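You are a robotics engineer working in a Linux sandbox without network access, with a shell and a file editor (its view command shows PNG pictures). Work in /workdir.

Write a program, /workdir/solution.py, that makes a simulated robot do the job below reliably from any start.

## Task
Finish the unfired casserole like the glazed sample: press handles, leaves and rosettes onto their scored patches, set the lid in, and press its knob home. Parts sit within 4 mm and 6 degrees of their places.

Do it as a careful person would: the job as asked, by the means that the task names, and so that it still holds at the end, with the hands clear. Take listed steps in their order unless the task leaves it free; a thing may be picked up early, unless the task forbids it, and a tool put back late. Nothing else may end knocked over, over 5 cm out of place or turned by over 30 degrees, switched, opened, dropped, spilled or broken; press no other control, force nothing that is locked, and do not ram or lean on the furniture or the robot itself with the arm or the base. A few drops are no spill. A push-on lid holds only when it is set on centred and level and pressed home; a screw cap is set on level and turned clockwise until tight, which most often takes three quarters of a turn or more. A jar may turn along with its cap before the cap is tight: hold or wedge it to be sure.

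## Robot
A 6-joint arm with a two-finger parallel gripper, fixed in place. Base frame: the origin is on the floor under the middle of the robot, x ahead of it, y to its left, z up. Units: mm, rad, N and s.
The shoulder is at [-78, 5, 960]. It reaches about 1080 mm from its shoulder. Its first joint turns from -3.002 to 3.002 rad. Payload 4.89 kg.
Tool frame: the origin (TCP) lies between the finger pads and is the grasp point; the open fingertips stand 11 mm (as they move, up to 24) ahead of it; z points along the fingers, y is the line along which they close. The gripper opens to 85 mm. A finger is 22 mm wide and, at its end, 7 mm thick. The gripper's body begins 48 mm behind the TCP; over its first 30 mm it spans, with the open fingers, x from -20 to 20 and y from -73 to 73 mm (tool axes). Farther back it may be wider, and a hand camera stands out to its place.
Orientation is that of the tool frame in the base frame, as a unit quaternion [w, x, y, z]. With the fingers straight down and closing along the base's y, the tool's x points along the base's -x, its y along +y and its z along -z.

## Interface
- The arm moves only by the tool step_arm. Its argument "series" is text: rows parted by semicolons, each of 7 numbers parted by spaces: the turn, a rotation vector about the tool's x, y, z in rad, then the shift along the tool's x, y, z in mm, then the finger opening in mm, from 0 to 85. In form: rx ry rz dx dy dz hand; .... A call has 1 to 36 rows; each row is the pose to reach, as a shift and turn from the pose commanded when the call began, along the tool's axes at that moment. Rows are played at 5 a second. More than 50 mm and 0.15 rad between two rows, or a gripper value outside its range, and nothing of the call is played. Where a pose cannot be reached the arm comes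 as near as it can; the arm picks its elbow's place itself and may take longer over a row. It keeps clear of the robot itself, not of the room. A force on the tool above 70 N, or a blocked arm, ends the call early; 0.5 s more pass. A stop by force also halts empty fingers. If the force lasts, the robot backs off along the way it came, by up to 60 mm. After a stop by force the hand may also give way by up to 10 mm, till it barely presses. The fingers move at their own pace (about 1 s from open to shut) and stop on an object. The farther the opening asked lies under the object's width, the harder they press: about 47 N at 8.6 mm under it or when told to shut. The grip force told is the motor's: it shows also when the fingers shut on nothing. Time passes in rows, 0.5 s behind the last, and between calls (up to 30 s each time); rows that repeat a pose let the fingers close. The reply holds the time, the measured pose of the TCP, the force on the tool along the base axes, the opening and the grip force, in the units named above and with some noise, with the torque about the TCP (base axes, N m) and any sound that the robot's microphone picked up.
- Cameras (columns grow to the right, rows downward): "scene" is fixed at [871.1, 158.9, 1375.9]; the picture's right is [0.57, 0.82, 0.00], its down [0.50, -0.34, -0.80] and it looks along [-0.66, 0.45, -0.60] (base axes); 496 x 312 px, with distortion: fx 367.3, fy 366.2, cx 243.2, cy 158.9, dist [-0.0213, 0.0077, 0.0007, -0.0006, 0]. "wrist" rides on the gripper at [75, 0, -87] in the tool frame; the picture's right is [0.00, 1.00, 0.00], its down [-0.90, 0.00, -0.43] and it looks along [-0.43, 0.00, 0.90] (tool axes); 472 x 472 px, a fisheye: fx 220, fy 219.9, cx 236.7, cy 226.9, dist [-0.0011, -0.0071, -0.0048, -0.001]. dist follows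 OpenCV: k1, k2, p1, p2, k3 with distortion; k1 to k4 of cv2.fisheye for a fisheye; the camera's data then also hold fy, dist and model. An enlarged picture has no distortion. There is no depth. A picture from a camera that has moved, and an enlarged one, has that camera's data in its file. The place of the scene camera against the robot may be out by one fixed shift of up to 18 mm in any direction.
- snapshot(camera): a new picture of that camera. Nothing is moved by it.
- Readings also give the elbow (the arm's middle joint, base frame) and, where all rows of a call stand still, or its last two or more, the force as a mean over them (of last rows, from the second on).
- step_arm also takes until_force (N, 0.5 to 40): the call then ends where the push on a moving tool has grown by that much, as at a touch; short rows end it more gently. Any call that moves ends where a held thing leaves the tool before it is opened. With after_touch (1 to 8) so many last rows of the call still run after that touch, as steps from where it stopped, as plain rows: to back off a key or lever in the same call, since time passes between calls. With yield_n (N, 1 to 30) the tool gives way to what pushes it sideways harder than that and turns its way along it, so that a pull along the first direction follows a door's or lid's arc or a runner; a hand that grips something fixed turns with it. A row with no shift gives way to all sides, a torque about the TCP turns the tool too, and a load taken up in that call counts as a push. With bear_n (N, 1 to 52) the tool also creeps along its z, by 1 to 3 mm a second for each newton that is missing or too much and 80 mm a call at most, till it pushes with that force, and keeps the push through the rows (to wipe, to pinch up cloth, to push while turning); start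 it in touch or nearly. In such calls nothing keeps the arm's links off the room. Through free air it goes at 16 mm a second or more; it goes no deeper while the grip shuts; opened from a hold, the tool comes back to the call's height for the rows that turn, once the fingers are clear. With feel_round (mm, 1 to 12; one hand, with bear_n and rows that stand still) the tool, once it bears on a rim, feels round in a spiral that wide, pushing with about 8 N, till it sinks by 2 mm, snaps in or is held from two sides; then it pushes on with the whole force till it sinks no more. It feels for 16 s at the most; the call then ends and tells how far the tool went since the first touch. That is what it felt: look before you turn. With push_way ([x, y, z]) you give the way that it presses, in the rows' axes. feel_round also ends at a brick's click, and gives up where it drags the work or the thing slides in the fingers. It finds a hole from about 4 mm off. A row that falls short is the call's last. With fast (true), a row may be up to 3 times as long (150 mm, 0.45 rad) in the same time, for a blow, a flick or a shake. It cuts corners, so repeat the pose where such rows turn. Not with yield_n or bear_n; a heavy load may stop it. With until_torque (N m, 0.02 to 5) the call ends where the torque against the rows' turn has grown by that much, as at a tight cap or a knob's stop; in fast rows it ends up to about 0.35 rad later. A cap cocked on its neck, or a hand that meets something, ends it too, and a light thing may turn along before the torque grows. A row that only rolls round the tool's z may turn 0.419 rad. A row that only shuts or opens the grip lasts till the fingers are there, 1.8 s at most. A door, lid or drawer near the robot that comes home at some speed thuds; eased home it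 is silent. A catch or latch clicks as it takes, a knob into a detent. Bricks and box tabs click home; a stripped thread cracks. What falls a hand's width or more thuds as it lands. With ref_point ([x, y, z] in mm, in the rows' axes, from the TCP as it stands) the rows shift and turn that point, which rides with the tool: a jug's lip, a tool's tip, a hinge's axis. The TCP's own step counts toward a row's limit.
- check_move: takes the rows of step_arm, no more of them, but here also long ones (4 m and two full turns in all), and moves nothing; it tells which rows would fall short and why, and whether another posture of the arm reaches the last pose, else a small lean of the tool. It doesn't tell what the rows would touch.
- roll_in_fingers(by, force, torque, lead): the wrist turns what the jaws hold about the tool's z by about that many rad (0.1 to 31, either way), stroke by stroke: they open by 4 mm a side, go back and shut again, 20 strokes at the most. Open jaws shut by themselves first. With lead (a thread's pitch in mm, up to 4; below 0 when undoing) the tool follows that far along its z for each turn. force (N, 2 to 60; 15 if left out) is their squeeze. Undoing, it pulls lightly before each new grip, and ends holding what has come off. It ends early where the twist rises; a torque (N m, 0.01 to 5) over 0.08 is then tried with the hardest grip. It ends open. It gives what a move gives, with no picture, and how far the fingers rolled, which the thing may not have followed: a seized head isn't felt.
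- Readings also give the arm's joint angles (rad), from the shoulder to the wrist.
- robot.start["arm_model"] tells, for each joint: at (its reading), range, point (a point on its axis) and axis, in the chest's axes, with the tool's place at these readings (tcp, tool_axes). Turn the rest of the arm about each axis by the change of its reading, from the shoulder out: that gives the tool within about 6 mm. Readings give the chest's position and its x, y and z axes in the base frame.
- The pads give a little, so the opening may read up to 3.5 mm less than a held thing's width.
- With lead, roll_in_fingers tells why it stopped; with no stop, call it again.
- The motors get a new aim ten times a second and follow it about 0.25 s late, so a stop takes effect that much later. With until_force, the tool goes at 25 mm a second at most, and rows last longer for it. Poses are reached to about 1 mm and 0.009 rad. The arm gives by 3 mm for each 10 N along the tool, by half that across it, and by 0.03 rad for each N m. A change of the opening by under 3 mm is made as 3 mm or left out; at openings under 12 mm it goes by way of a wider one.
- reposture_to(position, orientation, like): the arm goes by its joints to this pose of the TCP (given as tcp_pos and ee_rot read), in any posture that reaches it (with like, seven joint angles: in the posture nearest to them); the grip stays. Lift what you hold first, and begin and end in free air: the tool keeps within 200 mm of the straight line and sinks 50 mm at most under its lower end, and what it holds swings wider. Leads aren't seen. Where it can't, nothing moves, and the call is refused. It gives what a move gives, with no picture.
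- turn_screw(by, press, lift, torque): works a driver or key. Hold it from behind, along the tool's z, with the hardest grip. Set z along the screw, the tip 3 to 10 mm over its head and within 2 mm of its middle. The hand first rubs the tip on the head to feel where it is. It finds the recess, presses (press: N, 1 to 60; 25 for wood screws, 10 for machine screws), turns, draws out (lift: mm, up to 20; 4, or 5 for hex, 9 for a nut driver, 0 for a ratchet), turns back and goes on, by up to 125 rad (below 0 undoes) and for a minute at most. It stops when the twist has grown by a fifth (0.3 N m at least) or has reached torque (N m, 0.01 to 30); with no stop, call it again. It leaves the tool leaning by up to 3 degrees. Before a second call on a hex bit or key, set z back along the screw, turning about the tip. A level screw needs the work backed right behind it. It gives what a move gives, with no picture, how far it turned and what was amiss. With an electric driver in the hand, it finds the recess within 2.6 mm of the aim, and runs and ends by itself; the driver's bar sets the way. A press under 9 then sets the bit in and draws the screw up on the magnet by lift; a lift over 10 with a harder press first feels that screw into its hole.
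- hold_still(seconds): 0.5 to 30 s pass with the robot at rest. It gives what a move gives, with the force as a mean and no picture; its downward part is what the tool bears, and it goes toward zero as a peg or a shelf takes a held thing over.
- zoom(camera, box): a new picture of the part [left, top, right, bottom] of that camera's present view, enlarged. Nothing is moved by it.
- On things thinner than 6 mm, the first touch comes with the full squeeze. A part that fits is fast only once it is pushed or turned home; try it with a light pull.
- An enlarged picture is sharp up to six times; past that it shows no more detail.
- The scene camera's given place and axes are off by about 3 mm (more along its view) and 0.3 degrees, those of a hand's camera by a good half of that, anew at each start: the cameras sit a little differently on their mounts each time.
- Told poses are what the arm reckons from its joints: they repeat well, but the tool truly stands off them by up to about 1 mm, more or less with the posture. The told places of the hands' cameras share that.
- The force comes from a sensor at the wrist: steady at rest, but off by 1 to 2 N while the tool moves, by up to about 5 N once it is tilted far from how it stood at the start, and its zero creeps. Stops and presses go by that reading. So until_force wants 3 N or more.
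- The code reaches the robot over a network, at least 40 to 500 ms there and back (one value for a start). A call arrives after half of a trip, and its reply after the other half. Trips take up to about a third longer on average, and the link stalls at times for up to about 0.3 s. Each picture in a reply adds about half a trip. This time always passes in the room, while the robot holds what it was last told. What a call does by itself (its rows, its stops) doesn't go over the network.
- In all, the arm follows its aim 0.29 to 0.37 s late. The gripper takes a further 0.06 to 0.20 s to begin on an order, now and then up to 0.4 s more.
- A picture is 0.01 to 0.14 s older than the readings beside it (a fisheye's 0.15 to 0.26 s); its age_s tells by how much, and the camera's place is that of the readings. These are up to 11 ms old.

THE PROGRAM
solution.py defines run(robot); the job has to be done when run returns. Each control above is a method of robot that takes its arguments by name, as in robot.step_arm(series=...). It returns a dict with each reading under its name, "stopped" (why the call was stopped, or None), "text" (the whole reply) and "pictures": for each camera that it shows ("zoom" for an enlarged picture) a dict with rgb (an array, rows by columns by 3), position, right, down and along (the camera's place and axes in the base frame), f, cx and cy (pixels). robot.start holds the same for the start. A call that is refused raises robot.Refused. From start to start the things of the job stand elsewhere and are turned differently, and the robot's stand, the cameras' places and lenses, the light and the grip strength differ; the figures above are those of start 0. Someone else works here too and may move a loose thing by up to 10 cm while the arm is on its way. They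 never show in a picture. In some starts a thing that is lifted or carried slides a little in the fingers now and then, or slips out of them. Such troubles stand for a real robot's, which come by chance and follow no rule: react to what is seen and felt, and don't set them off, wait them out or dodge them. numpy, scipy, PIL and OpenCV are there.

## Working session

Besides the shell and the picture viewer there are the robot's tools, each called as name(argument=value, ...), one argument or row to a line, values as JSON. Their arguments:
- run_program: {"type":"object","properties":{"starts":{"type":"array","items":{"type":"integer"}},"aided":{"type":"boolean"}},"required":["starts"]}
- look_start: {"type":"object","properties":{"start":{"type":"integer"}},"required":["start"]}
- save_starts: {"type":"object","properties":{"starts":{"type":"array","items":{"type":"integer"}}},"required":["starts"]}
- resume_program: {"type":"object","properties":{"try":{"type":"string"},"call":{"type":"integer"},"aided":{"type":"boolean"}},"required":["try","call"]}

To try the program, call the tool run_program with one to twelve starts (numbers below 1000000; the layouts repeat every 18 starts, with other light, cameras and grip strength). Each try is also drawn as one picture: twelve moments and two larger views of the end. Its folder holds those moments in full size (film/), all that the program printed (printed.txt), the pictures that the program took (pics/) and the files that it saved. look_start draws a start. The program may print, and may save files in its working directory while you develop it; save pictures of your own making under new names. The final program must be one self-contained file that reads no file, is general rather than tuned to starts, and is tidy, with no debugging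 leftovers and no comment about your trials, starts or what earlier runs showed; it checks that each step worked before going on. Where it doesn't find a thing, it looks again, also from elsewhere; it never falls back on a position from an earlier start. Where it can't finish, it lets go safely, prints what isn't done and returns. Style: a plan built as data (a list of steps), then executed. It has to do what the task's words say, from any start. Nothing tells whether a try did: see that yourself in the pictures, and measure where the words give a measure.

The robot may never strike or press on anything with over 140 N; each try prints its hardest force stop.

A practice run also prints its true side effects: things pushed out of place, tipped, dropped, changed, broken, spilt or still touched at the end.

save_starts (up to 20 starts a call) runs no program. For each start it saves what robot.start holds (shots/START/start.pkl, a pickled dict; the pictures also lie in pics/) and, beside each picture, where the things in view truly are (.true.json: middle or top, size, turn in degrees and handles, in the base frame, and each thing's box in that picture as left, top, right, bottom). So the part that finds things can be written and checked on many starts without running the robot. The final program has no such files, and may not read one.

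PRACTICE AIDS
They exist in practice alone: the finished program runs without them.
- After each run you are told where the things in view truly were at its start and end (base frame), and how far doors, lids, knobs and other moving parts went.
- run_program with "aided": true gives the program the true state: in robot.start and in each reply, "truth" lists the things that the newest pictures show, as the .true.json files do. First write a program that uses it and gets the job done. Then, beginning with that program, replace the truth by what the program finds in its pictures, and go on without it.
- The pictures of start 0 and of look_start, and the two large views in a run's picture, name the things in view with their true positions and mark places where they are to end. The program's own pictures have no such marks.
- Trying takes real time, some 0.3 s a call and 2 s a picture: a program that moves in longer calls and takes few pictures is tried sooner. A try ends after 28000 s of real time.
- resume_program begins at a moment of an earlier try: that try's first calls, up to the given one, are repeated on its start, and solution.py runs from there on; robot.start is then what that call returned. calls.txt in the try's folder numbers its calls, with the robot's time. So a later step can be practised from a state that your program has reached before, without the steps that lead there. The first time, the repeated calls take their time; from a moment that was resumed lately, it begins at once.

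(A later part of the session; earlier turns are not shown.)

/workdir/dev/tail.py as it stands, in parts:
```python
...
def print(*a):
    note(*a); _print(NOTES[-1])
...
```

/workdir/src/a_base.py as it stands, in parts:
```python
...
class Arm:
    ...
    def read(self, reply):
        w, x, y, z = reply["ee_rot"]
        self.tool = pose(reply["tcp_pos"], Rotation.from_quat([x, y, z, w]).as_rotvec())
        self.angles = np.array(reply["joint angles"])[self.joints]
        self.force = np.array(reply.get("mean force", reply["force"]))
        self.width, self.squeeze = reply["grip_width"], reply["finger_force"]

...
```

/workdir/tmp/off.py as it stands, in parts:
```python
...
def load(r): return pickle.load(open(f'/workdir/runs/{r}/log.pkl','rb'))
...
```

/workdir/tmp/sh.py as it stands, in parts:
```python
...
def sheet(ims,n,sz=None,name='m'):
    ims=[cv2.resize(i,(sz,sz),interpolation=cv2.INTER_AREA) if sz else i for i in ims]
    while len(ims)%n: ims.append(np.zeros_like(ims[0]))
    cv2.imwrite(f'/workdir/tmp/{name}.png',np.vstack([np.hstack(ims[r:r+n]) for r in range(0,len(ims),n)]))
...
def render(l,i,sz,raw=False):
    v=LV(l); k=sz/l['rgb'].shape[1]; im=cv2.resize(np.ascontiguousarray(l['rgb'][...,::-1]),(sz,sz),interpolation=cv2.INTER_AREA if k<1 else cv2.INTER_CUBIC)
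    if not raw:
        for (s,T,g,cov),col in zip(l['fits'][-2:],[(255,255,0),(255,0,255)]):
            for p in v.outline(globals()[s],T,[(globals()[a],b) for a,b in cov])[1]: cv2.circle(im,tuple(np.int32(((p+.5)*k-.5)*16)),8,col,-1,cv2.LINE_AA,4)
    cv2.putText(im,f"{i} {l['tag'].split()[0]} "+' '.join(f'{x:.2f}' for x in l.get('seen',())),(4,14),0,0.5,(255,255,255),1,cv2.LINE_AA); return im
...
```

```bash
cd /workdir && cat src/d_job.py
```

```text
# ---------------------------------------------------------------- the things and their places


@dataclass(frozen=True)
class Kind:
    """A kind of loose thing, and how it is handled."""
    name: str
    shape: Shape
    paint: str
    folds: int          # it looks the same this many ways round
    width: float        # across the pinch
    grip: float         # the opening asked to hold it
    ease: float         # the opening that frees it
    pinch: float        # the height of the pinch over its foot
    ahead: float        # how far the pinch lies ahead of the TCP
    sway: float = 0     # how far it may tip sideways on its foot, in degrees
    swivel: float = 0   # how far it may turn between the pads, in degrees
    slant: float = 0    # how far the push on it slants downhill

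    def hold(self, lean):
        """The tool's pose in the thing's frame; the tool leans about the line along which the fingers close."""
        corner = max(0, 11 * np.sin(lean) + self.ahead - fingertips(self.width))
        return pose(UP * (self.pinch + corner), (0, lean, 0)) @ frame(UP * self.ahead, -UP, (1, 0, 0))

    def stances(self):
        return turns(24 // self.folds if self.folds < ROUND else 1, 2 * np.pi / self.folds)

    def middle(self, T):
        return apply(T, UP * self.shape.height / 2)


def turns(count, whole=2 * np.pi):
    return [pose(turn=UP * whole * i / count) for i in range(count)]


ROUND = 12
HANDLES = Kind("handle", HANDLE, "clay", 2, width=11.2, grip=8.4, ease=16, pinch=25, ahead=11, sway=4, swivel=0.7, slant=0.4)
LEAVES = Kind("leaf", LEAF, "green", 2, width=16.8, grip=14, ease=22.3, pinch=2.2, ahead=24.2, swivel=2)
ROSETTES = Kind("rosette", ROSETTE, "white", 8, width=24, grip=21, ease=28.5, pinch=2.8, ahead=24.2, swivel=3, slant=0.1)
LIDS = Kind("lid", LID, "clay", ROUND, width=15.6, grip=0, ease=36, pinch=25, ahead=24.2)
KNOBS = Kind("knob", KNOB, "clay", ROUND, width=37.2, grip=0, ease=56, pinch=20, ahead=13)
LID_SEAT = pose(UP * 116)
KNOB_SEAT = pose(UP * 23)


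def offset(seat, T):
    """How far a thing is off its seat: shifts in mm and turns in degrees, in the seat's axes."""
    return np.r_[apply(inv(seat), T[:3, 3]), np.degrees(turn_of(inv(seat) @ T))]


def laid_on(seat, T):
    """T brought down onto the plane of the seat, keeping its sideways tip and its turn."""
    x, y, _, tip, _, turn = offset(seat, T)
    return seat @ pose((x, y, 0), rad([tip, 0, turn]))


# ---------------------------------------------------------------- the job


class Job:
    def __init__(self, robot):
        self.robot, self.arm = robot, Arm(robot)
        self.eye = Eye(robot, self.arm)
        self.pot = self.slab = self.lid = self.bench = None
        self.haunts = {}    # for each kind, where to look for it first
        self.way = []       # the poses through which the held thing was carried

    # ---- finding

    def survey(self):
        """Find the pot and the slab, and where the other things are likely to be."""
        scene = self.robot.start["pictures"]["scene"]
        eye, along = np.array(scene["position"]), np.array(scene["along"])
        aim = eye + along * (BENCH - eye[2]) / along[2]
        for centre in [aim, *(aim + 200 * level(rad(np.arange(0, 360, 90))))]:
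            self.arm.travel(self.eye.stand(centre, 510), hand=85)
            view = self.eye.whole()
            self.bench = bench_colour(view, centre)
            clay, slate = view.paint("clay", self.bench), view.paint("slate", self.bench)
            pots = search(view, POT_HULL, clay, turns(1), disc(centre, 450, 6))
            slabs = search(view, SLAB, slate, turns(36, np.pi), disc(centre, 450, 8))
            note("survey", [round(s, 2) for s, _ in pots[:2] + slabs[:2]])  #D
            if not pots or not slabs or pots[0][0] < 0.6:
                continue
            self.slab = fit(view, SLAB, slabs[0][1], (8, 8, 0, 0, 0, 4))
            if match(view, SLAB, self.slab, [(POT_HULL, pots[0][1])]) < 0.6:
                continue
            for kind in (HANDLES, LEAVES, ROSETTES):
                self.haunts[kind] = [self.slab[:3, 3]]
            for kind in (LIDS, KNOBS):
                found = search(view, kind.shape, clay, turns(1), self.open_places(view, pots[0][1], disc(pots[0][1][:3, 3], 420, 3)))
                self.haunts[kind] = [T[:3, 3] for _, T in found[:2]]
            if self.measure_pot(pots[0][1]):
                return
        raise Trouble("the casserole and the slab were not found")

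    def measure_pot(self, pot):
        """Fix the pot's pose, and the camera's true place on the hand, from several sides."""
        self.arm.travel(self.eye.stand(pot[:3, 3], 400))
        view = self.eye.zoom(apply(pot, UP * 70), 135)
        pot = facing(view, fit(view, POT, pot, (8, 8, 0, 0, 0, 0)))
        views = [self.look_at_pot(pot, degrees) for degrees in (50, 0, -50)]
        terms = np.vstack([np.hstack([np.eye(3)[:, :2], -view.tool[:3, :3]]) for view in views])
        for spread in ((4, 4, 4, 0, 0, 2), (1.5, 1.5, 1.5, 0, 0, 1)):
            views = [View(view.picture, view.tool, view.opening, self.eye.mount) for view in views]
            fits = [fit(view, POT, pot, spread) for view in views]
            x, y, *shift = np.linalg.lstsq(terms, np.concatenate([T[:3, 3] - UP * BENCH for T in fits]), rcond=None)[0]
            pot, self.eye.mount = pose((x, y, BENCH), UP * bearing(sum(T[:3, 0] for T in fits))), self.eye.mount + shift
        note("pot", pot[:2, 3], np.degrees(bearing(pot[:3, 0])), "mount", self.eye.mount, [round(match(view, POT, T), 2) for view, T in zip(views, fits)])  #D
        if min(match(view, POT, T) for view, T in zip(views, fits)) < 0.6 or norm(self.eye.mount) > 8:
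            self.eye.mount = np.zeros(3)
            return False
        self.pot = pot
        return True

    def look_at_pot(self, pot, degrees):
        """A view of the whole pot from above and from this side of its front."""
        front, middle = bearing(pot[:3, 0]), apply(pot, UP * 100)
        side = unit(level(front + rad(degrees)) + 1.45 * UP)
        self.arm.move(self.eye.stand(middle, 270, side, level(front - 0.8 * rad(degrees))), hand=85)
        return self.eye.zoom(middle, 135)

    def track_pot(self, view, covers=()):
        """Follow the pot, which slides a little under a push."""
        pot = fit(view, POT, self.pot, (3, 3, 0, 0, 0, 1.5), covers)
        seen = match(view, POT, pot, covers)
        self.pot = pot if seen > 0.5 else None
        if self.pot is None:
            raise Trouble("the casserole is not where it was")

    def open_places(self, view, pot, places):
        """These places set down on the slab, the bat or the bench, without those that the pot hides."""
        on_slab = (abs(apply(inv(self.slab), places)[:, :2]) < (85, 120)).all(1)
        on_bat = norm(apply(inv(pot), places)[:, :2], axis=1) < 110
        places = np.column_stack([places[:, :2], BENCH + 25 * on_slab + 8.2 * on_bat])
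        return places[~POT_HULL.hides(apply(inv(pot), places + 10 * UP), apply(inv(pot), view.eye))]

    def sees(self, view, kind, T, covers=()):
        edges = match(view, kind.shape, T, covers)
        paint = filled(view, kind.shape, T, view.paint(kind.paint, self.bench, shaded=True), covers)
        view.picture["log"]["seen"] = edges, paint  #D
        return edges > 0.65 and paint > 0.3

    def find(self, kind):
        """The pose of a loose thing of this kind: it is sought where it is likely to be, then all round the pot."""
        ring = self.pot[:3, 3] + 240 * level(bearing(self.pot[:3, 0]) + rad([0, 60, -60, 120, -120]))
        for centre in [*self.haunts[kind], *ring]:
            self.arm.travel(self.eye.stand(centre, 400), hand=85)
            view = self.eye.zoom(centre, 190)
            places = self.open_places(view, self.pot, disc(centre, 200, 2.5))
            found = search(view, kind.shape, view.paint(kind.paint, self.bench), kind.stances(), places)
            for _, guess in found:
                view = self.eye.zoom(kind.middle(guess), kind.shape.radius + 25)
                T = fit(view, kind.shape, guess, (3, 3, 0, 0, 0, 8 * (kind.folds < ROUND)))
                if self.sees(view, kind, T):
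                    return T
        raise Trouble(f"no loose {kind.name} was found")

    # ---- taking and carrying

    def plan_hold(self, kind, thing, seat):
        """The least lean, and the handiest ways round for the thing and for its seat, that the arm can reach."""
        def handiest(T, count, clearance, hold):
            options = sorted((T @ turn for turn in turns(count)), key=lambda P: P[:3, 0] @ self.arm.outward(P[:3, 3]))
            return next((P for P in options[:max(2, count // 2)] if self.arm.reaches(P @ hold, P @ pose(UP * clearance) @ hold)), None)

        for lean in rad([0, 10, 15, 20, 25, 30, 35]):
            hold = kind.hold(lean)
            place = handiest(seat, ROUND if kind.folds == ROUND else 2, 45, hold)
            start = None if place is None else handiest(thing, kind.folds, 145 if kind.folds == ROUND else 60, hold)
            if start is not None:
                return start, hold, inv(self.pot) @ place
        raise Trouble(f"the {kind.name} is out of reach")

    def grasp(self, kind):
        self.arm.still(6, kind.grip)
        self.check_hold(kind)

    def holds(self):
        return self.arm.squeeze > 8 and self.arm.width > self.arm.hand + 1

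    def check_hold(self, kind):
        if not self.holds():
            raise Slipped(f"the {kind.name} is not in the fingers")
        if abs(self.arm.width - kind.width) > 2.5:
            raise Trouble(f"the {kind.name} sits askew in the fingers")

    def pick(self, kind, seat):
        """Find a thing and take hold of it. Gives the tool's pose in its frame, and its seat in the pot's frame."""
        thing, hold, seat = self.plan_hold(kind, self.find(kind), seat)
        self.haunts[kind].insert(0, thing[:3, 3])
        self.arm.travel(moved(thing @ hold, UP * 38), hand=kind.width + 16)
        for last in (False, True):
            view = self.eye.zoom(kind.middle(thing), kind.shape.radius + 15)
            seen = fit(view, kind.shape, thing, (2.5, 2.5, 0, 0, 0, 4 * (kind.folds < ROUND)))
            if not self.sees(view, kind, seen) or last and norm(offset(thing, seen)[:2]) > 2.5:
                raise Trouble(f"the {kind.name} is not where it was")
            thing = seen
            if not last and self.arm.move(moved(thing @ hold, UP * 30), thing @ hold, step=5, touch=5):
                raise Trouble(f"the fingers met something beside the {kind.name}")
        self.way = [self.arm.aim]
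        self.grasp(kind)
        self.haunts[kind].pop(0)
        note(kind.name, "at", thing[:3, 3], "lean", np.degrees(np.arccos(-hold[2, 2])), self.arm.width, self.arm.squeeze)  #D
        return hold, seat

    def carry(self, kind, *goals):
        self.way += goals
        self.arm.move(*goals, step=30)
        self.check_hold(kind)

    def round_the_pot(self, thing, seat):
        """Upright poses that lead low over the bench and round the pot's near side to beside a seat."""
        centre = self.pot[:3, 3]
        near = bearing(-self.arm.outward(centre))
        ends = [(wrap(bearing(T[:3, 3] - centre) - near), wrap(bearing(T[:3, 0]) - bearing(-self.arm.outward(T[:3, 3]))))
                for T in (thing, seat)]
        poses = []
        for side, turn in np.linspace(*ends, int(abs(ends[1][0] - ends[0][0]) / 0.45) + 2)[1:]:
            place = centre + 170 * level(near + side)
            poses.append(at_height(pose(place, UP * (bearing(-self.arm.outward(place)) + turn)), thing[2, 3]))
        return poses

    def let_go(self, kind):
        """Put what is held back where it was taken, and lift the open hand clear."""
        arm = self.arm
        try:
            if self.way:
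                arm.still(6, kind.grip)
            if self.way and self.holds():
                nearest = np.argmin([norm(T[:3, 3] - arm.tool[:3, 3]) for T in self.way])
                arm.move(*self.way[nearest:0:-1], moved(self.way[0], 12 * UP), step=30)
                arm.move(moved(self.way[0], -10 * UP), step=2, touch=3)
        except Slipped:
            pass
        if self.way:
            self.haunts[kind].insert(0, np.r_[arm.tool[:2, 3], BENCH])
        self.way = []
        arm.still(4, max(arm.hand, kind.ease))
        arm.withdraw(-45 * arm.aim[:3, 2])
        arm.move(arm.above(arm.aim))

    # ---- handles, leaves and rosettes

    def look_at_patch(self, kind, seat, guess, spread):
        """Follow the pot, and find the part that lies on the patch between the fingers. None if it isn't seen."""
        self.track_pot(self.eye.zoom(apply(self.pot, 0.6 * seat[:3, 3] + 48 * UP), 110), [(kind.shape, guess)])
        view = self.eye.zoom(kind.middle(self.pot @ seat), 40)
        part = fit(view, kind.shape, laid_on(self.pot @ seat, guess), spread)
        self.pot = fit(view, POT, self.pot, (1, 1, 0, 0, 0, 1), [(kind.shape, part)])
        return part if self.sees(view, kind, part) else None

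    def touch_patch(self, kind, seat, hold):
        """Rest the held part on its patch, correcting till it lies true. Gives the hold as it then is."""
        for _ in range(5):
            place = self.pot @ seat
            self.arm.move(place @ pose(8 * UP) @ hold)
            self.check_hold(kind)
            touch = self.arm.feel(-place[:3, 2], 18, force=2, step=0.5)
            part = self.look_at_patch(kind, seat, self.arm.tool @ inv(hold), (2.5, 1.5, 0, kind.sway, 0, kind.swivel))
            if part is None:
                raise Trouble(f"the {kind.name} sits askew in the fingers")
            hold, error = inv(part) @ self.arm.tool, offset(self.pot @ seat, part)
            note("   touch", error[[0, 1, 3, 5]], "proud", offset(place, touch @ inv(self.nominal))[2])  #D
            if norm(error[:2]) < 1.7 and norm(error[3:]) < 3:
                return hold, touch
            self.arm.move(moved(self.arm.aim, 6 * place[:3, 2]))
        raise Trouble(f"the {kind.name} does not come to lie true on its patch")

    def press_on(self, step):
        """Take a part to its patch, and press it on till it stays there when the fingers open."""
        arm, kind = self.arm, step.kind
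        nominal, seat = self.pick(kind, self.pot @ step.seat)
        self.nominal = nominal  #D
        lifted = at_height(arm.aim @ inv(nominal), BENCH + 37 + kind.shape.height)
        route = [lifted, *self.round_the_pot(lifted, self.pot @ seat), self.pot @ seat @ pose(45 * UP)]
        self.carry(kind, *(T @ nominal for T in route))
        self.track_pot(self.eye.zoom(apply(self.pot, 0.6 * seat[:3, 3] + 48 * UP), 110), [(kind.shape, route[-1])])
        hold = nominal
        for _ in range(10):
            hold, touch = self.touch_patch(kind, seat, hold)
            normal = (self.pot @ seat)[:3, 2]
            downhill = unit(normal * normal[2] - UP)
            arm.play([moved(touch, 4 * unit(kind.slant * downhill - normal))] * 6, [kind.grip] * 2 + [kind.ease] * 4)
            play = (arm.width - kind.width) / 2
            centred = arm.tool @ inv(hold)
            part = self.look_at_patch(kind, seat, moved(centred, downhill * play / 2), (2.5, 2.5, 0, kind.sway, 0, 2 * kind.swivel))
            if part is None:
                note("   unseen")  #D
                part = moved(centred, downhill * play)
            slide = (apply(part, UP * kind.pinch) - apply(centred, UP * kind.pinch)) @ downhill
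            error = offset(self.pot @ seat, part)
            note("   eased", error[[0, 1, 3, 5]], "gap", play - slide)  #D
            if play - slide > 0.8 and norm(error[:2]) < 2.7 and norm(error[3:]) < 4:
                self.way = []
                arm.withdraw(part[:3, 3] - centred[:3, 3] + normal)
                arm.withdraw(45 * normal)
                return
            proud = np.clip(offset(np.eye(4), hold @ inv(nominal))[2], -5, 5) if kind.sway else 0
            hold = pose(UP * proud) @ nominal
            across = apply(inv(self.pot @ seat) @ centred, UP * kind.pinch)[1]
            arm.play([self.pot @ seat @ pose((error[0], across, 0.3)) @ hold] * 3)
            self.grasp(kind)
        raise Trouble(f"the {kind.name} does not stay on its patch")

    # ---- lid and knob

    def measure_hold(self, kind, hold):
        """The tool's pose in the frame of the round thing that it holds up."""
        guess = self.arm.tool @ inv(hold)
        view = self.eye.zoom(kind.middle(guess), kind.shape.radius + 15)
        thing = fit(view, kind.shape, guess, (2, 1, 3, 2, 3, 0))
        note("   in hand", offset(guess, thing)[:5])  #D
        if not self.sees(view, kind, thing):
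            raise Trouble(f"the {kind.name} sits askew in the fingers")
        return hold

    def set_in(self, step):
        """Take the lid by its stub and lower it into the pot's mouth."""
        arm, kind = self.arm, step.kind
        hold, seat = self.pick(kind, self.pot @ step.seat)
        height = (self.pot @ seat)[2, 3] + 29
        self.carry(kind, at_height(arm.aim @ inv(hold), height) @ hold)
        hold = self.measure_hold(kind, hold)
        self.carry(kind, at_height(self.pot @ seat, height) @ hold)
        self.track_pot(self.eye.zoom(apply(self.pot, 100 * UP), 125), [(LID, arm.tool @ inv(hold))])
        arm.move(self.pot @ seat @ pose(18 * UP) @ hold)
        touch = arm.feel(-UP, 28, force=3, step=2)
        note("   touch", offset(self.pot @ seat, touch @ inv(hold))[:3])  #D
        self.way = []
        arm.play([touch] * 5, kind.ease)
        arm.withdraw(50 * UP)

    def press_home(self, step):
        """Take the knob, lower it onto the lid's stub and push till it snaps home."""
        arm, kind = self.arm, step.kind
        hold, seat = self.pick(kind, self.pot @ step.seat)
        height = (self.pot @ seat)[2, 3] + 36
        self.carry(kind, at_height(arm.aim @ inv(hold), height) @ hold)
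        hold = self.measure_hold(kind, hold)
        self.carry(kind, at_height(self.pot @ seat, height) @ hold)
        view = self.eye.zoom(apply(self.pot, 125 * UP), 90)
        lid = fit(view, LID, self.pot @ seat @ inv(KNOB_SEAT), (2, 2, 0, 0, 0, 0), [(KNOB, arm.tool @ inv(hold)), (POT, self.pot)])
        note("   lid", offset(self.pot @ seat, lid)[:2], lid[:2, 3])  #D
        place = lid @ KNOB_SEAT
        arm.move(place @ pose(18 * UP) @ hold)
        arm.still(3)
        rest = arm.force
        touch = arm.feel(-UP, 28, force=4, step=1)
        note("   touch", offset(place, touch @ inv(hold))[:3])  #D
        while "snap" not in arm.play([moved(arm.aim, -2.5 * UP)] * 4)["text"]:
            if (arm.force - rest)[2] > 50 or arm.aim[2, 3] < touch[2, 3] - 30:
                raise Trouble("the knob does not snap home")
        note("   snap", arm.force - rest)  #D
        self.way = []
        arm.play([moved(touch, -2 * UP)] * 3)
        arm.still(4, kind.ease)
        arm.withdraw(50 * UP)

    # ---- checking

    def is_done(self, step):
        """Whether the step's thing is seen sitting true on its seat."""
        kind, round_thing = step.kind, step.kind.folds == ROUND
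        self.track_pot(self.look_at_pot(self.pot, 0.55 * np.degrees(bearing(step.seat[:3, 3]))))
        seat, covers = self.pot @ step.seat, [(POT, self.pot)] * round_thing
        view = self.eye.zoom(kind.middle(seat), kind.shape.radius + 20)
        thing = fit(view, kind.shape, seat, (2, 2, 0, kind.sway / 2, 0, 3 * (not round_thing)), covers)
        error, seen = offset(seat, thing), self.sees(view, kind, thing, covers)
        note("   check", error[[0, 1, 3, 5]], view.picture["log"]["seen"])  #D
        return seen and norm(error[:3]) < 4 and norm(error[3:]) < 6

    def finish(self, step, tries=8):
        """Do a step, anew after any trouble, till it is seen to be done."""
        for _ in range(tries):
            try:
                if self.pot is None:
                    self.survey()
                step.action(self, step)
                if self.is_done(step):
                    return True
            except (Trouble, self.robot.Refused) as trouble:
                print(f"{step.text}: {trouble}")
                self.let_go(step.kind)
        return False


@dataclass(frozen=True)
class Step:
    text: str
    action: callable
    kind: Kind
    seat: np.ndarray    # in the pot's frame


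PLAN = [
    Step("press on the first handle", Job.press_on, HANDLES, seat_on(np.eye(4), 90)),
    Step("press on the second handle", Job.press_on, HANDLES, seat_on(np.eye(4), -90)),
    Step("press on the first leaf", Job.press_on, LEAVES, seat_on(np.eye(4), 54)),
    Step("press on the second leaf", Job.press_on, LEAVES, seat_on(np.eye(4), -54)),
    Step("press on the first rosette", Job.press_on, ROSETTES, seat_on(np.eye(4), 18)),
    Step("press on the second rosette", Job.press_on, ROSETTES, seat_on(np.eye(4), -18)),
    Step("set the lid in", Job.set_in, LIDS, LID_SEAT),
    Step("press the knob home", Job.press_home, KNOBS, LID_SEAT @ KNOB_SEAT),
]


def run(robot):
    job = Job(robot)
    for number, step in enumerate(PLAN):
        if not job.finish(step):
            print("Not done:", "; ".join(step.text for step in PLAN[number:]))
            return
    job.arm.move(job.arm.above(job.arm.aim))
    print("The casserole is finished.")
```

```bash
cd /workdir && cat dev/tail.py dev/xlib.py dev/y2.py dev/y3.py tmp/sh.py; ls runs | tail -30
```

```text
import pickle, sys, traceback
LOG = []; NOTES = []; CALLS = [0]
_print = print
def print(*a):
    note(*a); _print(NOTES[-1])
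def tag():
    f = sys._getframe(2); names = []
    while f and len(names) < 2:
        if f.f_code.co_name not in ('zoom', 'whole', '<listcomp>'): names.append(f.f_code.co_name)
        f = f.f_back
    return ' '.join(names)
def note(*a):
    def f(x):
        if isinstance(x, str): return x
        x = np.asarray(x, float)
        return ','.join(f'{v:.2f}' if isinstance(a, tuple) and abs(x).max() <= 1 and x.min() >= 0 else f'{v:.1f}' for v in x.ravel())
    NOTES.append(' '.join(map(f, a)) + f' #{len(LOG) - 1} c{CALLS[0]}')
_fit = fit
SHAPES = {id(v): k for k, v in list(globals().items()) if isinstance(v, Shape)}
def fit(view, shape, guess, spread, covers=(), axes=None):
    T = _fit(view, shape, guess, spread, covers, axes)
    view.picture['log']['fits'].append((SHAPES[id(shape)], T, guess, [(SHAPES[id(s)], P) for s, P in covers]))
    return T
_run = run
def run(robot):
    class Counted:
        def __getattr__(self, k):
            v = getattr(robot, k)
            if k in ('start', 'Refused'): return v
            def call(**kw):
                CALLS[0] += 1; r = v(**kw)
                heard = [l for l in r['text'].split('\n') if 'heard' in l]
                if heard: note('     ', *heard)
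                return r
            return call
    try: _run(Counted())
    except Exception: print(traceback.format_exc()[-900:])
    finally: pickle.dump(LOG, open('log.pkl', 'wb')); open('notes.txt', 'w').write('\n'.join(NOTES) + '\n')
def tr(robot,cam='scene'):
    t=robot.snapshot(camera=cam)['truth']
    return ' | '.join(f"{x['name'][-6:]} {x['centre']}" for x in t if x['name'] in('loop handle','unfired casserole') or (x['name']=='clay rosette' and x['centre'][2]>800))
def heard(o): return ' '.join(l for l in o['text'].split('\n') if 'heard' in l)
def short(robot):
    t=robot.snapshot(camera='scene')['truth']
    return ''.join('H' for x in t if x['name']=='loop handle' and x['centre'][2]>800)+str([x['centre'][:2] for x in t if x['name']=='unfired casserole'])
SEAT = frame((87.3, 0, 93.3), (np.sin(rad(46)), 0, np.cos(rad(46))), (0, 1, 0))
def tpot(robot):
    t=[x for x in robot.snapshot(camera='scene')['truth'] if x['name']=='unfired casserole'][0]
    return pose((*t['centre'][:2],740),UP*rad(t['yaw']+270))
def resume(robot,pot,mount,bench):
    j=Job.__new__(Job); j.robot=robot; j.arm=Arm(robot); j.eye=Eye.__new__(Eye); e=j.eye; e.robot=robot; e.arm=j.arm; e.mount=np.array(mount,float); e.first=None
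    e.first=e.view(robot.snapshot(camera='wrist')['pictures']['wrist']); e.first=View(e.first.picture,e.first.tool,85,np.zeros(3))
    j.pot=pose((*pot[:2],740),UP*rad(pot[2])); j.bench=np.array(bench); j.haunts={}; j.way=[]; return j
def run(robot):
    j=resume(robot,(174.5,677.7,-135),(-1.73,1.58,.5),(5.166,.1,.239)); arm=j.arm; arm.hand=21; kind=ROSETTES; rng=np.random.default_rng(1); R=[]
    seat=min((seat_on(np.eye(4),18)@t for t in turns(2)),key=lambda s:-(j.pot@s)[:3,0]@arm.tool[:3,0])
    nominal=j.nominal=kind.hold(0); hold=inv(j.pot@seat)@arm.tool; lift=0
    try:
      for k in range(32):
        D,slant,ease=rng.choice([1.5,2.5,3.2]),rng.choice([0,.25]),rng.choice([27.2,27.2,28.5])
        P0=j.pot; hold,touch=j.touch_patch(kind,seat,hold); P1=j.pot; F1=arm.force
        normal=(j.pot@seat)[:3,2]; downhill=unit(normal*normal[2]-UP); B=np.array([np.cross(downhill,normal),downhill,normal])
        arm.play([moved(touch,D*unit(slant*downhill-normal))]*6,[kind.grip]*2+[ease]*4); F=arm.force
        play=(arm.width-kind.width)/2; centred=arm.tool@inv(hold)
        part=j.look_at_patch(kind,seat,moved(centred,downhill*play/2),(2.5,2.5,0,0,0,6))
        slide=(apply(part,UP*kind.pinch)-apply(centred,UP*kind.pinch))@downhill; error=offset(j.pot@seat,part); inw=-unit(normal*(1,1,0))
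        R.append(dict(D=D,slant=slant,ease=ease,lift=lift,gap=play-slide,play=play,s1=(P1-P0)[:3,3]@inw,s2=(j.pot-P1)[:3,3]@inw,F1=B@F1,F=B@F,H=short(robot).count('H'),err=error))
        lift=rng.choice([0,1.2]); hold=pose(UP*lift)@nominal; across=apply(inv(j.pot@seat)@centred,UP*kind.pinch)[1]
        arm.play([j.pot@seat@pose((error[0],across,0.3))@hold]*3); j.grasp(kind)
    except Exception as e: _print(repr(e))
    pickle.dump(R,open('res.pkl','wb')); open('notes.txt','w').write('\n'.join(NOTES))
def run(robot):
    j=resume(robot,(173.5,675.5,-135),(-1.73,1.58,.5),(5.166,.1,.239)); arm=j.arm; arm.hand=8.4; kind=HANDLES; rng=np.random.default_rng(1); R=[]
    seat=min((seat_on(np.eye(4),-90)@t for t in turns(2)),key=lambda s:-(j.pot@s)[:3,0]@arm.tool[:3,0])
    nominal=j.nominal=kind.hold(rad(10)); hold=inv(j.pot@seat)@arm.tool
    try:
      for k in range(16):
        D,slant=[(1.5,.4),(4,.4),(2.5,.4),(4,.1)][k%4]; ease=16
        P0=j.pot; hold,touch=j.touch_patch(kind,seat,hold); P1=j.pot; F1=arm.force
        normal=(j.pot@seat)[:3,2]; downhill=unit(normal*normal[2]-UP); B=np.array([np.cross(downhill,normal),downhill,normal])
        arm.play([moved(touch,D*unit(slant*downhill-normal))]*6,[kind.grip]*2+[ease]*4); F=arm.force
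        play=(arm.width-kind.width)/2; centred=arm.tool@inv(hold)
        part=j.look_at_patch(kind,seat,moved(centred,downhill*play/2),(2.5,2.5,0,4,0,1.5))
        slide=(apply(part,UP*kind.pinch)-apply(centred,UP*kind.pinch))@downhill; error=offset(j.pot@seat,part); inw=-unit(normal*(1,1,0))
        R.append(dict(D=D,slant=slant,gap=play-slide,s2=(j.pot-P1)[:3,3]@inw,F1=B@(F1-F)))
        if play-slide>.8:
            A=arm.aim; fs=[]; up=play+slide
            for d in up+np.arange(0,2.6,.4):
                arm.play([moved(A,downhill*d)]*4); fs.append(-(arm.force-F)@downhill)
                if max(fs)-fs[-1]>.5: break
            R[-1]['fs']=np.array(fs+[0]*(7-len(fs)))
            p2=j.look_at_patch(kind,seat,part,(2.5,2.5,0,4,0,1.5)); R[-1]['after']=offset(j.pot@seat,p2)[[1,3]] if p2 is not None else -1
            arm.play([A]*3)
        hold=nominal; across=apply(inv(j.pot@seat)@centred,UP*kind.pinch)[1]
        arm.play([j.pot@seat@pose((error[0],across,0.3))@hold]*3); j.grasp(kind)
    except Exception as e: _print(repr(e))
    pickle.dump(R,open('res.pkl','wb')); open('notes.txt','w').write('\n'.join(NOTES))
# sh.py RUN idx-list ncols size [raw]
import sys,pickle
exec(open('/workdir/tmp/off.py').read().split('def tpot')[0])
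def sheet(ims,n,sz=None,name='m'):
    ims=[cv2.resize(i,(sz,sz),interpolation=cv2.INTER_AREA) if sz else i for i in ims]
    while len(ims)%n: ims.append(np.zeros_like(ims[0]))
    cv2.imwrite(f'/workdir/tmp/{name}.png',np.vstack([np.hstack(ims[r:r+n]) for r in range(0,len(ims),n)]))
def LV(l): return View(l,l['tool'],l['w'],l['mount'])
def render(l,i,sz,raw=False):
    v=LV(l); k=sz/l['rgb'].shape[1]; im=cv2.resize(np.ascontiguousarray(l['rgb'][...,::-1]),(sz,sz),interpolation=cv2.INTER_AREA if k<1 else cv2.INTER_CUBIC)
    if not raw:
        for (s,T,g,cov),col in zip(l['fits'][-2:],[(255,255,0),(255,0,255)]):
            for p in v.outline(globals()[s],T,[(globals()[a],b) for a,b in cov])[1]: cv2.circle(im,tuple(np.int32(((p+.5)*k-.5)*16)),8,col,-1,cv2.LINE_AA,4)
    cv2.putText(im,f"{i} {l['tag'].split()[0]} "+' '.join(f'{x:.2f}' for x in l.get('seen',())),(4,14),0,0.5,(255,255,255),1,cv2.LINE_AA); return im
if __name__=='__main__' and len(sys.argv)>3:
    ims=[]
    for spec in sys.argv[1].split('+'):
        r,idx=spec.split(':'); L=load(r)
        for part in idx.split(','):
            a,*b=part.split('-'); ims+=[render(L[i],i,int(sys.argv[3]),len(sys.argv)>4) for i in range(int(a),min(len(L),int((b or [a])[0])+1))]
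    sheet(ims,int(sys.argv[2]))
043_start10
043_start12
043_start8
044_start0
044_start10
044_start12
044_start13
044_start8
045_start0
046_start0
046_start1
046_start2
047_start10
047_start11
047_start12
047_start13
047_start14
047_start3
047_start4
047_start5
047_start6
047_start7
047_start8
047_start9
048_start6
049_start6
050_start6
051_start6
052_start6
053_start6
```

```bash
cd /workdir && cat tmp/off.py | head -30; ls runs/047_start4; cat runs/047_start4/notes.txt | tail -40; echo; cat runs/047_start11/notes.txt | tail -25
```

```text
import sys,pickle,time,glob,re
exec(''.join(open('/workdir/src/'+f).read() for f in ('a_base.py','b_shapes.py','c_sight.py')))
np.set_printoptions(precision=1,suppress=True,linewidth=200)
RUNS=['039_start1','040_start0','040_start5','040_start10','040_start14','040_start16']
def load(r): return pickle.load(open(f'/workdir/runs/{r}/log.pkl','rb'))
def V(l,m=np.zeros(3)):
    v=View(l,l['tool'],l['w'],m); v.l=l; return v
def draw(v,items,txt='',k=1):
    im=np.ascontiguousarray(v.picture['rgb'][...,::-1]); im=cv2.resize(im,None,fx=k,fy=k,interpolation=cv2.INTER_CUBIC)
    for (s,T,*c),col in zip(items,[(255,255,0),(255,0,255),(0,0,255),(0,255,0)]*3):
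        for p in v.outline(s,T,*c)[1]: cv2.circle(im,tuple(np.int32(((p+.5)*k-.5)*16)),8,col,-1,cv2.LINE_AA,4)
    cv2.putText(im,txt,(4,14),0,0.5,(255,255,255),1,cv2.LINE_AA); return im
def sheet(ims,n,sz=None,name='m'):
    ims=[cv2.resize(i,(sz,sz),interpolation=cv2.INTER_AREA) if sz else i for i in ims]
    while len(ims)%n: ims.append(np.zeros_like(ims[0]))
    cv2.imwrite(f'/workdir/tmp/{name}.png',np.vstack([np.hstack(ims[r:r+n]) for r in range(0,len(ims),n)]))
def tpot(l):
    t=[t for t in l['truth'] if t['name']=='unfired casserole']
    return pose((*t[0]['centre'][:2],740),UP*rad(t[0]['yaw']+270)) if t else l['pot']
def tpart(l,name):
    v=V(l); c=[t for t in l['truth'] if t['name']==name and t['centre'][2]<800]
    t=min(c,key=lambda t:norm(v.project(np.array(t['centre']))-236)); return pose((*t['centre'][:2],round(t['foot_top_z'][0]/5)*5),UP*rad(t['yaw']))
def diff(A,B): D=inv(A)@B; return np.r_[D[:3,3],np.degrees(turn_of(D))]
NAMES={'loop handle':HANDLE,'clay leaf':LEAF,'clay rosette':ROSETTE,'knobless lid':LID,'clay knob':KNOB}
MOUNTS=dict(zip(RUNS,pickle.load(open('/workdir/tmp/mounts.pkl','rb'))))
def VM(l,r):
    M=MOUNTS[r]; v=V(l,M[:3]); R=l['tool'][:3,:3]; v.camera[:3,:3]=R@pose(turn=rad(M[3:]))[:3,:3]@R.T@v.camera[:3,:3]; return v
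def vote(acc,v,shape,T,to2d,R=3,covers=()):
    P,px,out=v.outline(shape,T,covers); eye=apply(inv(T),v.eye)
    allp,alln=shape.outline(eye); from scipy.spatial import cKDTree; N=alln[cKDTree(allp).query(P)[1]]
calls.txt
film
film.png
log.pkl
notes.txt
pics
printed.txt
solution.py
survey 0.99,0.31,0.81,0.45 #1 c2
pot 385.3,605.1 -135.0 mount -1.2,0.4,-1.2 0.95,0.89,0.95 #5 c11
handle at 579.3,536.2,765.0 lean 0.00 10.8 20.5 #9 c19
   touch 1.4,-0.4,0.0,-0.2 proud 0.52 #12 c27
   eased 1.3,-0.4,0.2,-0.4 gap 4.2 #14 c30
   check -0.9,-0.1,-2.8,0.6 0.72,1.00 #16 c35
handle at 631.1,475.6,765.0 lean 0.00 10.8 22.3 #20 c43
   touch 0.1,-0.0,0.1,0.2 proud 0.04 #23 c52
   eased 1.0,-0.2,0.1,0.9 gap 3.2 #25 c55
   check 0.1,-0.8,-2.3,-0.7 0.80,1.00 #27 c60
leaf at 571.7,422.9,765.0 lean 0.00 16.8 18.1 #31 c68
   touch -0.3,-0.9,0.3,0.1 proud 0.13 #34 c76
   eased -0.1,-0.9,0.2,-0.1 gap 3.4 #36 c79
   check -0.1,1.0,-0.0,0.3 0.99,1.00 #38 c84
leaf at 517.7,483.6,765.0 lean 0.00 16.8 17.4 #42 c93
   touch 0.4,-0.3,0.1,-0.1 proud -0.2 #45 c101
   eased 0.5,-0.2,0.1,-0.1 gap 3.2 #47 c104
   check 1.0,-0.5,0.0,0.5 0.97,1.00 #49 c109
rosette at 457.8,432.2,765.0 lean 0.00 23.9 16.2 #53 c117
   touch -0.5,-1.0,-0.0,0.1 proud 0.34 #56 c126
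   eased -0.7,3.7,-0.0,-1.7 gap 0.17 #58 c129
   touch -1.2,-0.4,-0.3,-0.4 proud 0.17 #60 c137
   eased -1.1,-0.3,0.3,-0.5 gap 4.9 #62 c140
   check -1.1,1.6,-0.0,0.3 0.42,0.00 #64 c145
rosette at 509.7,371.3,765.0 lean 0.00 23.9 17.7 #68 c153
   touch -0.6,-0.3,0.2,0.2 proud 0.57 #71 c162
   eased -0.5,-0.3,0.3,0.2 gap 3.6 #73 c165
   check -0.0,0.1,0.0,-0.3 0.83,0.85 #75 c170
press on the second rosette: the rosette is not where it was #80 c179
press on the second rosette: the rosette is not where it was #84 c189
press on the second rosette: the rosette is not where it was #88 c199
press on the second rosette: the rosette is not where it was #92 c209
press on the second rosette: the rosette is not where it was #96 c219
press on the second rosette: the rosette is not where it was #100 c229
press on the second rosette: the rosette is not where it was #104 c239
press on the second rosette: the rosette is not where it was #108 c249
Not done: press on the second rosette; set the lid in; press the knob home #108 c252

leaf at 393.1,565.3,765.0 lean 0.00 16.8 19.0 #45 c101
   touch 0.01,0.03,0.12,0.13 proud 1.9 #48 c110
   eased 0.1,-0.2,0.1,-0.3 gap 2.4 #50 c113
   check 0.3,-0.4,0.0,0.3 0.99,1.00 #52 c118
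rosette at 394.4,451.8,765.0 lean 0.00 23.9 17.7 #56 c126
   touch -1.5,0.3,-0.1,-0.1 proud 0.28 #59 c135
   eased -1.4,0.2,0.0,0.1 gap 3.5 #61 c138
   check -1.0,0.2,0.0,-0.3 0.87,0.85 #63 c144
rosette at 337.6,507.9,765.0 lean 0.00 23.9 16.1 #67 c152
   touch -0.6,0.3,-0.1,0.3 proud 0.10 #70 c160
   eased -0.7,0.1,-0.1,0.5 gap 3.4 #72 c163
   check -0.1,-0.1,-0.0,0.5 0.84,1.00 #74 c168
lid at 66.5,824.4,740.0 lean 0.00 16.0 50.9 #78 c176
   in hand 1.0,-0.1,-0.6,-0.2,0.4 #79 c178
   touch -0.1,0.3,0.3 #80 c184
   check 0.1,0.5,0.0,-0.0 0.94,1.00 #82 c189
press the knob home: the knob is not where it was #86 c196
press the knob home: the knob is not where it was #90 c206
press the knob home: the knob is not where it was #94 c216
press the knob home: the knob is not where it was #98 c226
press the knob home: the knob is not where it was #102 c236
press the knob home: the knob is not where it was #106 c246
press the knob home: the knob is not where it was #110 c256
press the knob home: the knob is not where it was #114 c266
Not done: press the knob home #114 c269
```

```bash
cd /workdir && python tmp/sh.py 047_start4:76-81+047_start11:82-87 4 320
```

```text
(no output)
```

View /workdir/tmp/m.png

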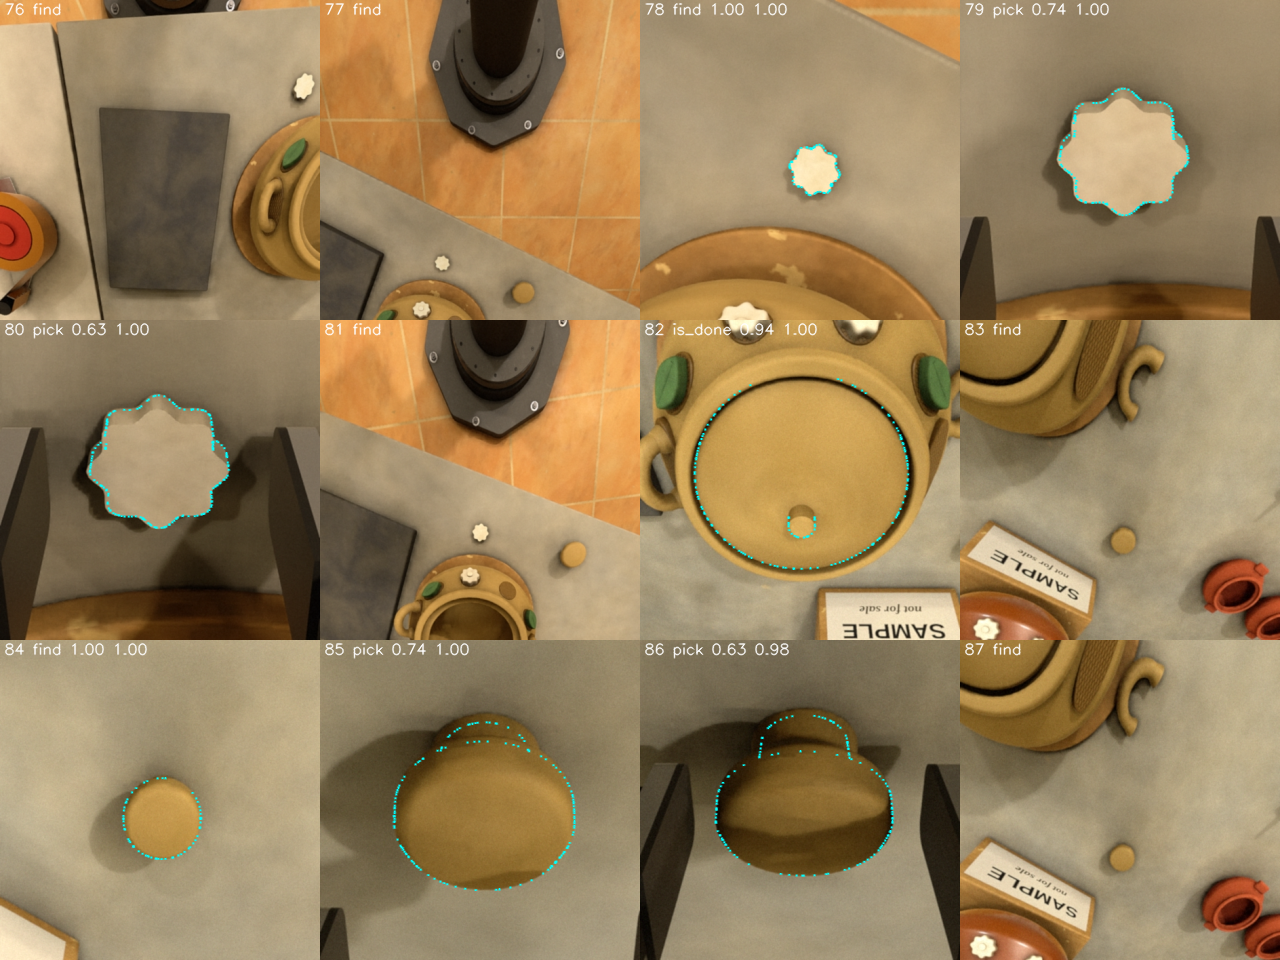

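```bash
cd /workdir && cat > tmp/k1.py <<'E'
import sys; sys.argv=sys.argv[:1]
exec(open('/workdir/tmp/sh.py').read())
ims=[]
for r in ['046_start0','046_start1','047_start5','047_start7']:
    L=load(r); idx=[i for i,l in enumerate(L) if l['fits'] and l['fits'][-1][0]=='KNOB']
    print(r,[(i,L[i]['tag'].split()[0],np.round(L[i].get('seen',0),2).tolist()) for i in idx])
    if r in('046_start0','047_start5'): ims+=[render(L[i],i,400) for i in (idx[1],idx[2],idx[4])]
sheet(ims,3)
E
python tmp/k1.py
```

```text
046_start0 [(83, 'find', [1.0, 1.0]), (84, 'pick', [0.94, 1.0]), (85, 'pick', [0.83, 1.0]), (86, 'measure_hold', [0.79, 1.0]), (89, 'is_done', [0.67, 1.0])]
046_start1 [(83, 'find', [1.0, 1.0]), (84, 'pick', [0.98, 1.0]), (85, 'pick', [0.97, 1.0]), (86, 'measure_hold', [0.83, 0.99]), (89, 'is_done', [0.78, 1.0])]
047_start5 [(84, 'find', [1.0, 1.0]), (85, 'pick', [0.91, 1.0]), (86, 'pick', [0.85, 1.0]), (87, 'measure_hold', [0.77, 1.0]), (90, 'is_done', [0.63, 1.0]), (92, 'find', [0.32, 0.98]), (93, 'find', [0.29, 0.98]), (94, 'find', [0.29, 0.96]), (95, 'find', [0.6, 0.97]), (96, 'find', [0.33, 0.83]), (98, 'find', [0.28, 0.46]), (99, 'find', [0.39, 1.0]), (100, 'find', [0.41, 0.85]), (101, 'find', [0.32, 0.38]), (102, 'find', [0.31, 1.0]), (104, 'find', [0.39, 0.43]), (105, 'find', [0.31, 1.0]), (106, 'find', [0.43, 0.99]), (107, 'find', [0.44, 0.89]), (108, 'find', [0.26, 1.0]), (110, 'find', [0.31, 0.97]), (111, 'find', [0.32, 0.98]), (112, 'find', [0.29, 0.98]), (113, 'find', [0.3, 0.95]), (114, 'find', [0.3, 1.0]), (116, 'find', [0.32, 0.42]), (117, 'find', [0.39, 0.88]), (118, 'find', [0.13, 0.83]), (119, 'find', [0.36, 0.46]), (120, 'find', [0.34, 0.49]), (123, 'find', [0.28, 1.0]), (124, 'find', [0.25, 0.8]), (125, 'find', [0.44, 0.17]), (127, 'find', [0.5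, 0.93]), (128, 'find', [0.36, 1.0]), (129, 'find', [0.33, 0.94]), (130, 'find', [0.4, 0.98]), (131, 'find', [0.41, 0.93]), (133, 'find', [0.32, 0.47]), (134, 'find', [0.3, 1.0]), (135, 'find', [0.35, 0.88]), (136, 'find', [0.31, 0.35]), (137, 'find', [0.42, 0.95]), (139, 'find', [0.32, 0.61]), (140, 'find', [0.49, 1.0]), (141, 'find', [0.29, 1.0]), (142, 'find', [0.36, 0.95]), (143, 'find', [0.32, 1.0]), (145, 'find', [0.28, 0.99]), (146, 'find', [0.34, 0.94]), (147, 'find', [0.32, 0.97]), (148, 'find', [0.24, 0.97]), (149, 'find', [0.17, 0.97]), (151, 'find', [0.36, 0.48]), (152, 'find', [0.37, 0.47]), (153, 'find', [0.26, 0.77]), (154, 'find', [0.18, 0.81]), (155, 'find', [0.29, 0.82]), (158, 'find', [0.29, 1.0]), (159, 'find', [0.22, 0.99]), (161, 'find', [0.32, 0.98]), (162, 'find', [0.43, 0.98]), (163, 'find', [0.61, 0.96]), (164, 'find', [0.22, 0.98]), (165, 'find', [0.36, 0.96]), (167, 'find', [0.27, 0.43]), (168, 'find', [0.32, 0.4]), (169, 'find', [0.34, 0.91]), (170, 'find', [0.24, 1.0]), (171, 'find', [0.21, 0.55]), (173, 'find', [0.38, 0.96]), (174, 'find', [0.31, 0.95]), (175, 'find', [0.42, 0.53]), (176, 'find', [0.52, 0.99]), (177, 'find', [0.27, 1.0]), (179, 'find', [0.22, 0.99]), (180, 'find', [0.26, 0.96]), (181, 'find', [0.36, 0.96]), (182, 'find', [0.32, 0.97]), (183, 'find', [0.27, 0.96]), (185, 'find', [0.4, 0.46]), (186, 'find', [0.26, 0.85]), (187, 'find', [0.22, 0.83]), (188, 'find', [0.26, 0.76]), (189, 'find', [0.28, 0.58]), (192, 'find', [0.26, 1.0]), (193, 'find', [0.25, 0.82]), (195, 'find', [0.3, 0.99]), (196, 'find', [0.37, 0.56]), (197, 'find', [0.29, 0.99]), (198, 'find', [0.5, 0.96]), (199, 'find', [0.29, 0.97]), (201, 'find', [0.31, 0.39]), (202, 'find', [0.24, 1.0]), (203, 'find', [0.27, 0.98]), (204, 'find', [0.31, 0.4]), (205, 'find',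 [0.48, 0.96]), (207, 'find', [0.37, 0.43]), (208, 'find', [0.35, 0.9]), (209, 'find', [0.53, 0.97]), (210, 'find', [0.32, 1.0]), (211, 'find', [0.34, 1.0]), (213, 'find', [0.27, 0.98]), (214, 'find', [0.23, 0.97]), (215, 'find', [0.31, 0.98]), (216, 'find', [0.42, 0.96]), (217, 'find', [0.33, 0.95]), (219, 'find', [0.37, 0.52]), (220, 'find', [0.19, 0.87]), (221, 'find', [0.31, 0.81]), (222, 'find', [0.22, 0.86]), (223, 'find', [0.31, 0.38]), (226, 'find', [0.3, 1.0]), (227, 'find', [0.33, 0.78]), (228, 'find', [0.31, 0.8]), (230, 'find', [0.37, 0.85]), (231, 'find', [0.37, 1.0]), (232, 'find', [0.32, 0.01]), (233, 'find', [0.26, 0.97]), (235, 'find', [0.25, 0.38]), (236, 'find', [0.29, 1.0]), (237, 'find', [0.41, 1.0]), (238, 'find', [0.28, 0.62]), (239, 'find', [0.48, 0.84]), (241, 'find', [0.27, 0.52]), (242, 'find', [0.44, 0.98]), (243, 'find', [0.35, 1.0]), (244, 'find', [0.37, 0.99]), (245, 'find', [0.25, 1.0]), (247, 'find', [0.34, 0.98]), (248, 'find', [0.33, 0.96]), (249, 'find', [0.38, 0.95]), (250, 'find', [0.27, 0.96]), (251, 'find', [0.28, 0.99]), (253, 'find', [0.33, 0.45]), (254, 'find', [0.43, 0.91]), (255, 'find', [0.28, 0.8]), (256, 'find', [0.55, 0.99]), (257, 'find', [0.37, 0.45]), (260, 'find', [0.34, 1.0]), (261, 'find', [0.35, 0.37]), (262, 'find', [0.29, 0.8]), (264, 'find', [0.2, 0.64]), (265, 'find', [0.38, 0.39]), (266, 'find', [0.35, 0.99]), (267, 'find', [0.42, 0.88]), (268, 'find', [0.45, 0.88]), (270, 'find', [0.3, 0.42]), (271, 'find', [0.3, 1.0]), (272, 'find', [0.35, 0.9]), (273, 'find', [0.36, 0.94]), (274, 'find', [0.38, 0.92]), (276, 'find', [0.55, 0.99]), (277, 'find', [0.24, 1.0]), (278, 'find', [0.37, 0.96]), (279, 'find', [0.19, 1.0]), (280, 'find', [0.37, 1.0]), (282, 'find', [0.33, 0.99]), (283, 'find', [0.28, 0.96]), (284, 'find',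 [0.42, 0.97]), (285, 'find', [0.21, 0.97]), (286, 'find', [0.14, 1.0]), (288, 'find', [0.35, 0.4]), (289, 'find', [0.21, 0.68]), (290, 'find', [0.31, 0.91]), (291, 'find', [0.21, 0.86]), (292, 'find', [0.3, 0.82]), (295, 'find', [0.29, 1.0]), (296, 'find', [0.26, 0.81]), (297, 'find', [0.3, 0.95]), (299, 'find', [0.31, 0.97]), (300, 'find', [0.27, 0.93]), (302, 'find', [0.29, 0.39]), (303, 'find', [0.26, 1.0]), (304, 'find', [0.38, 1.0]), (305, 'find', [0.28, 0.42]), (306, 'find', [0.43, 0.86]), (308, 'find', [0.26, 0.46]), (309, 'find', [0.38, 1.0]), (310, 'find', [0.24, 1.0]), (311, 'find', [0.19, 1.0]), (312, 'find', [0.39, 0.49]), (314, 'find', [0.18, 0.79]), (315, 'find', [0.26, 0.98]), (316, 'find', [0.22, 0.81]), (317, 'find', [0.38, 0.96]), (318, 'find', [0.25, 0.99]), (320, 'find', [0.33, 0.48]), (321, 'find', [0.25, 0.85]), (322, 'find', [0.25, 0.83]), (323, 'find', [0.3, 0.89]), (324, 'find', [0.39, 0.52]), (327, 'find', [0.28, 1.0]), (328, 'find', [0.31, 0.98])]
047_start7 [(86, 'find', [1.0, 1.0]), (87, 'pick', [0.97, 1.0]), (88, 'pick', [0.88, 1.0]), (89, 'measure_hold', [0.93, 1.0]), (92, 'is_done', [0.74, 1.0])]
```

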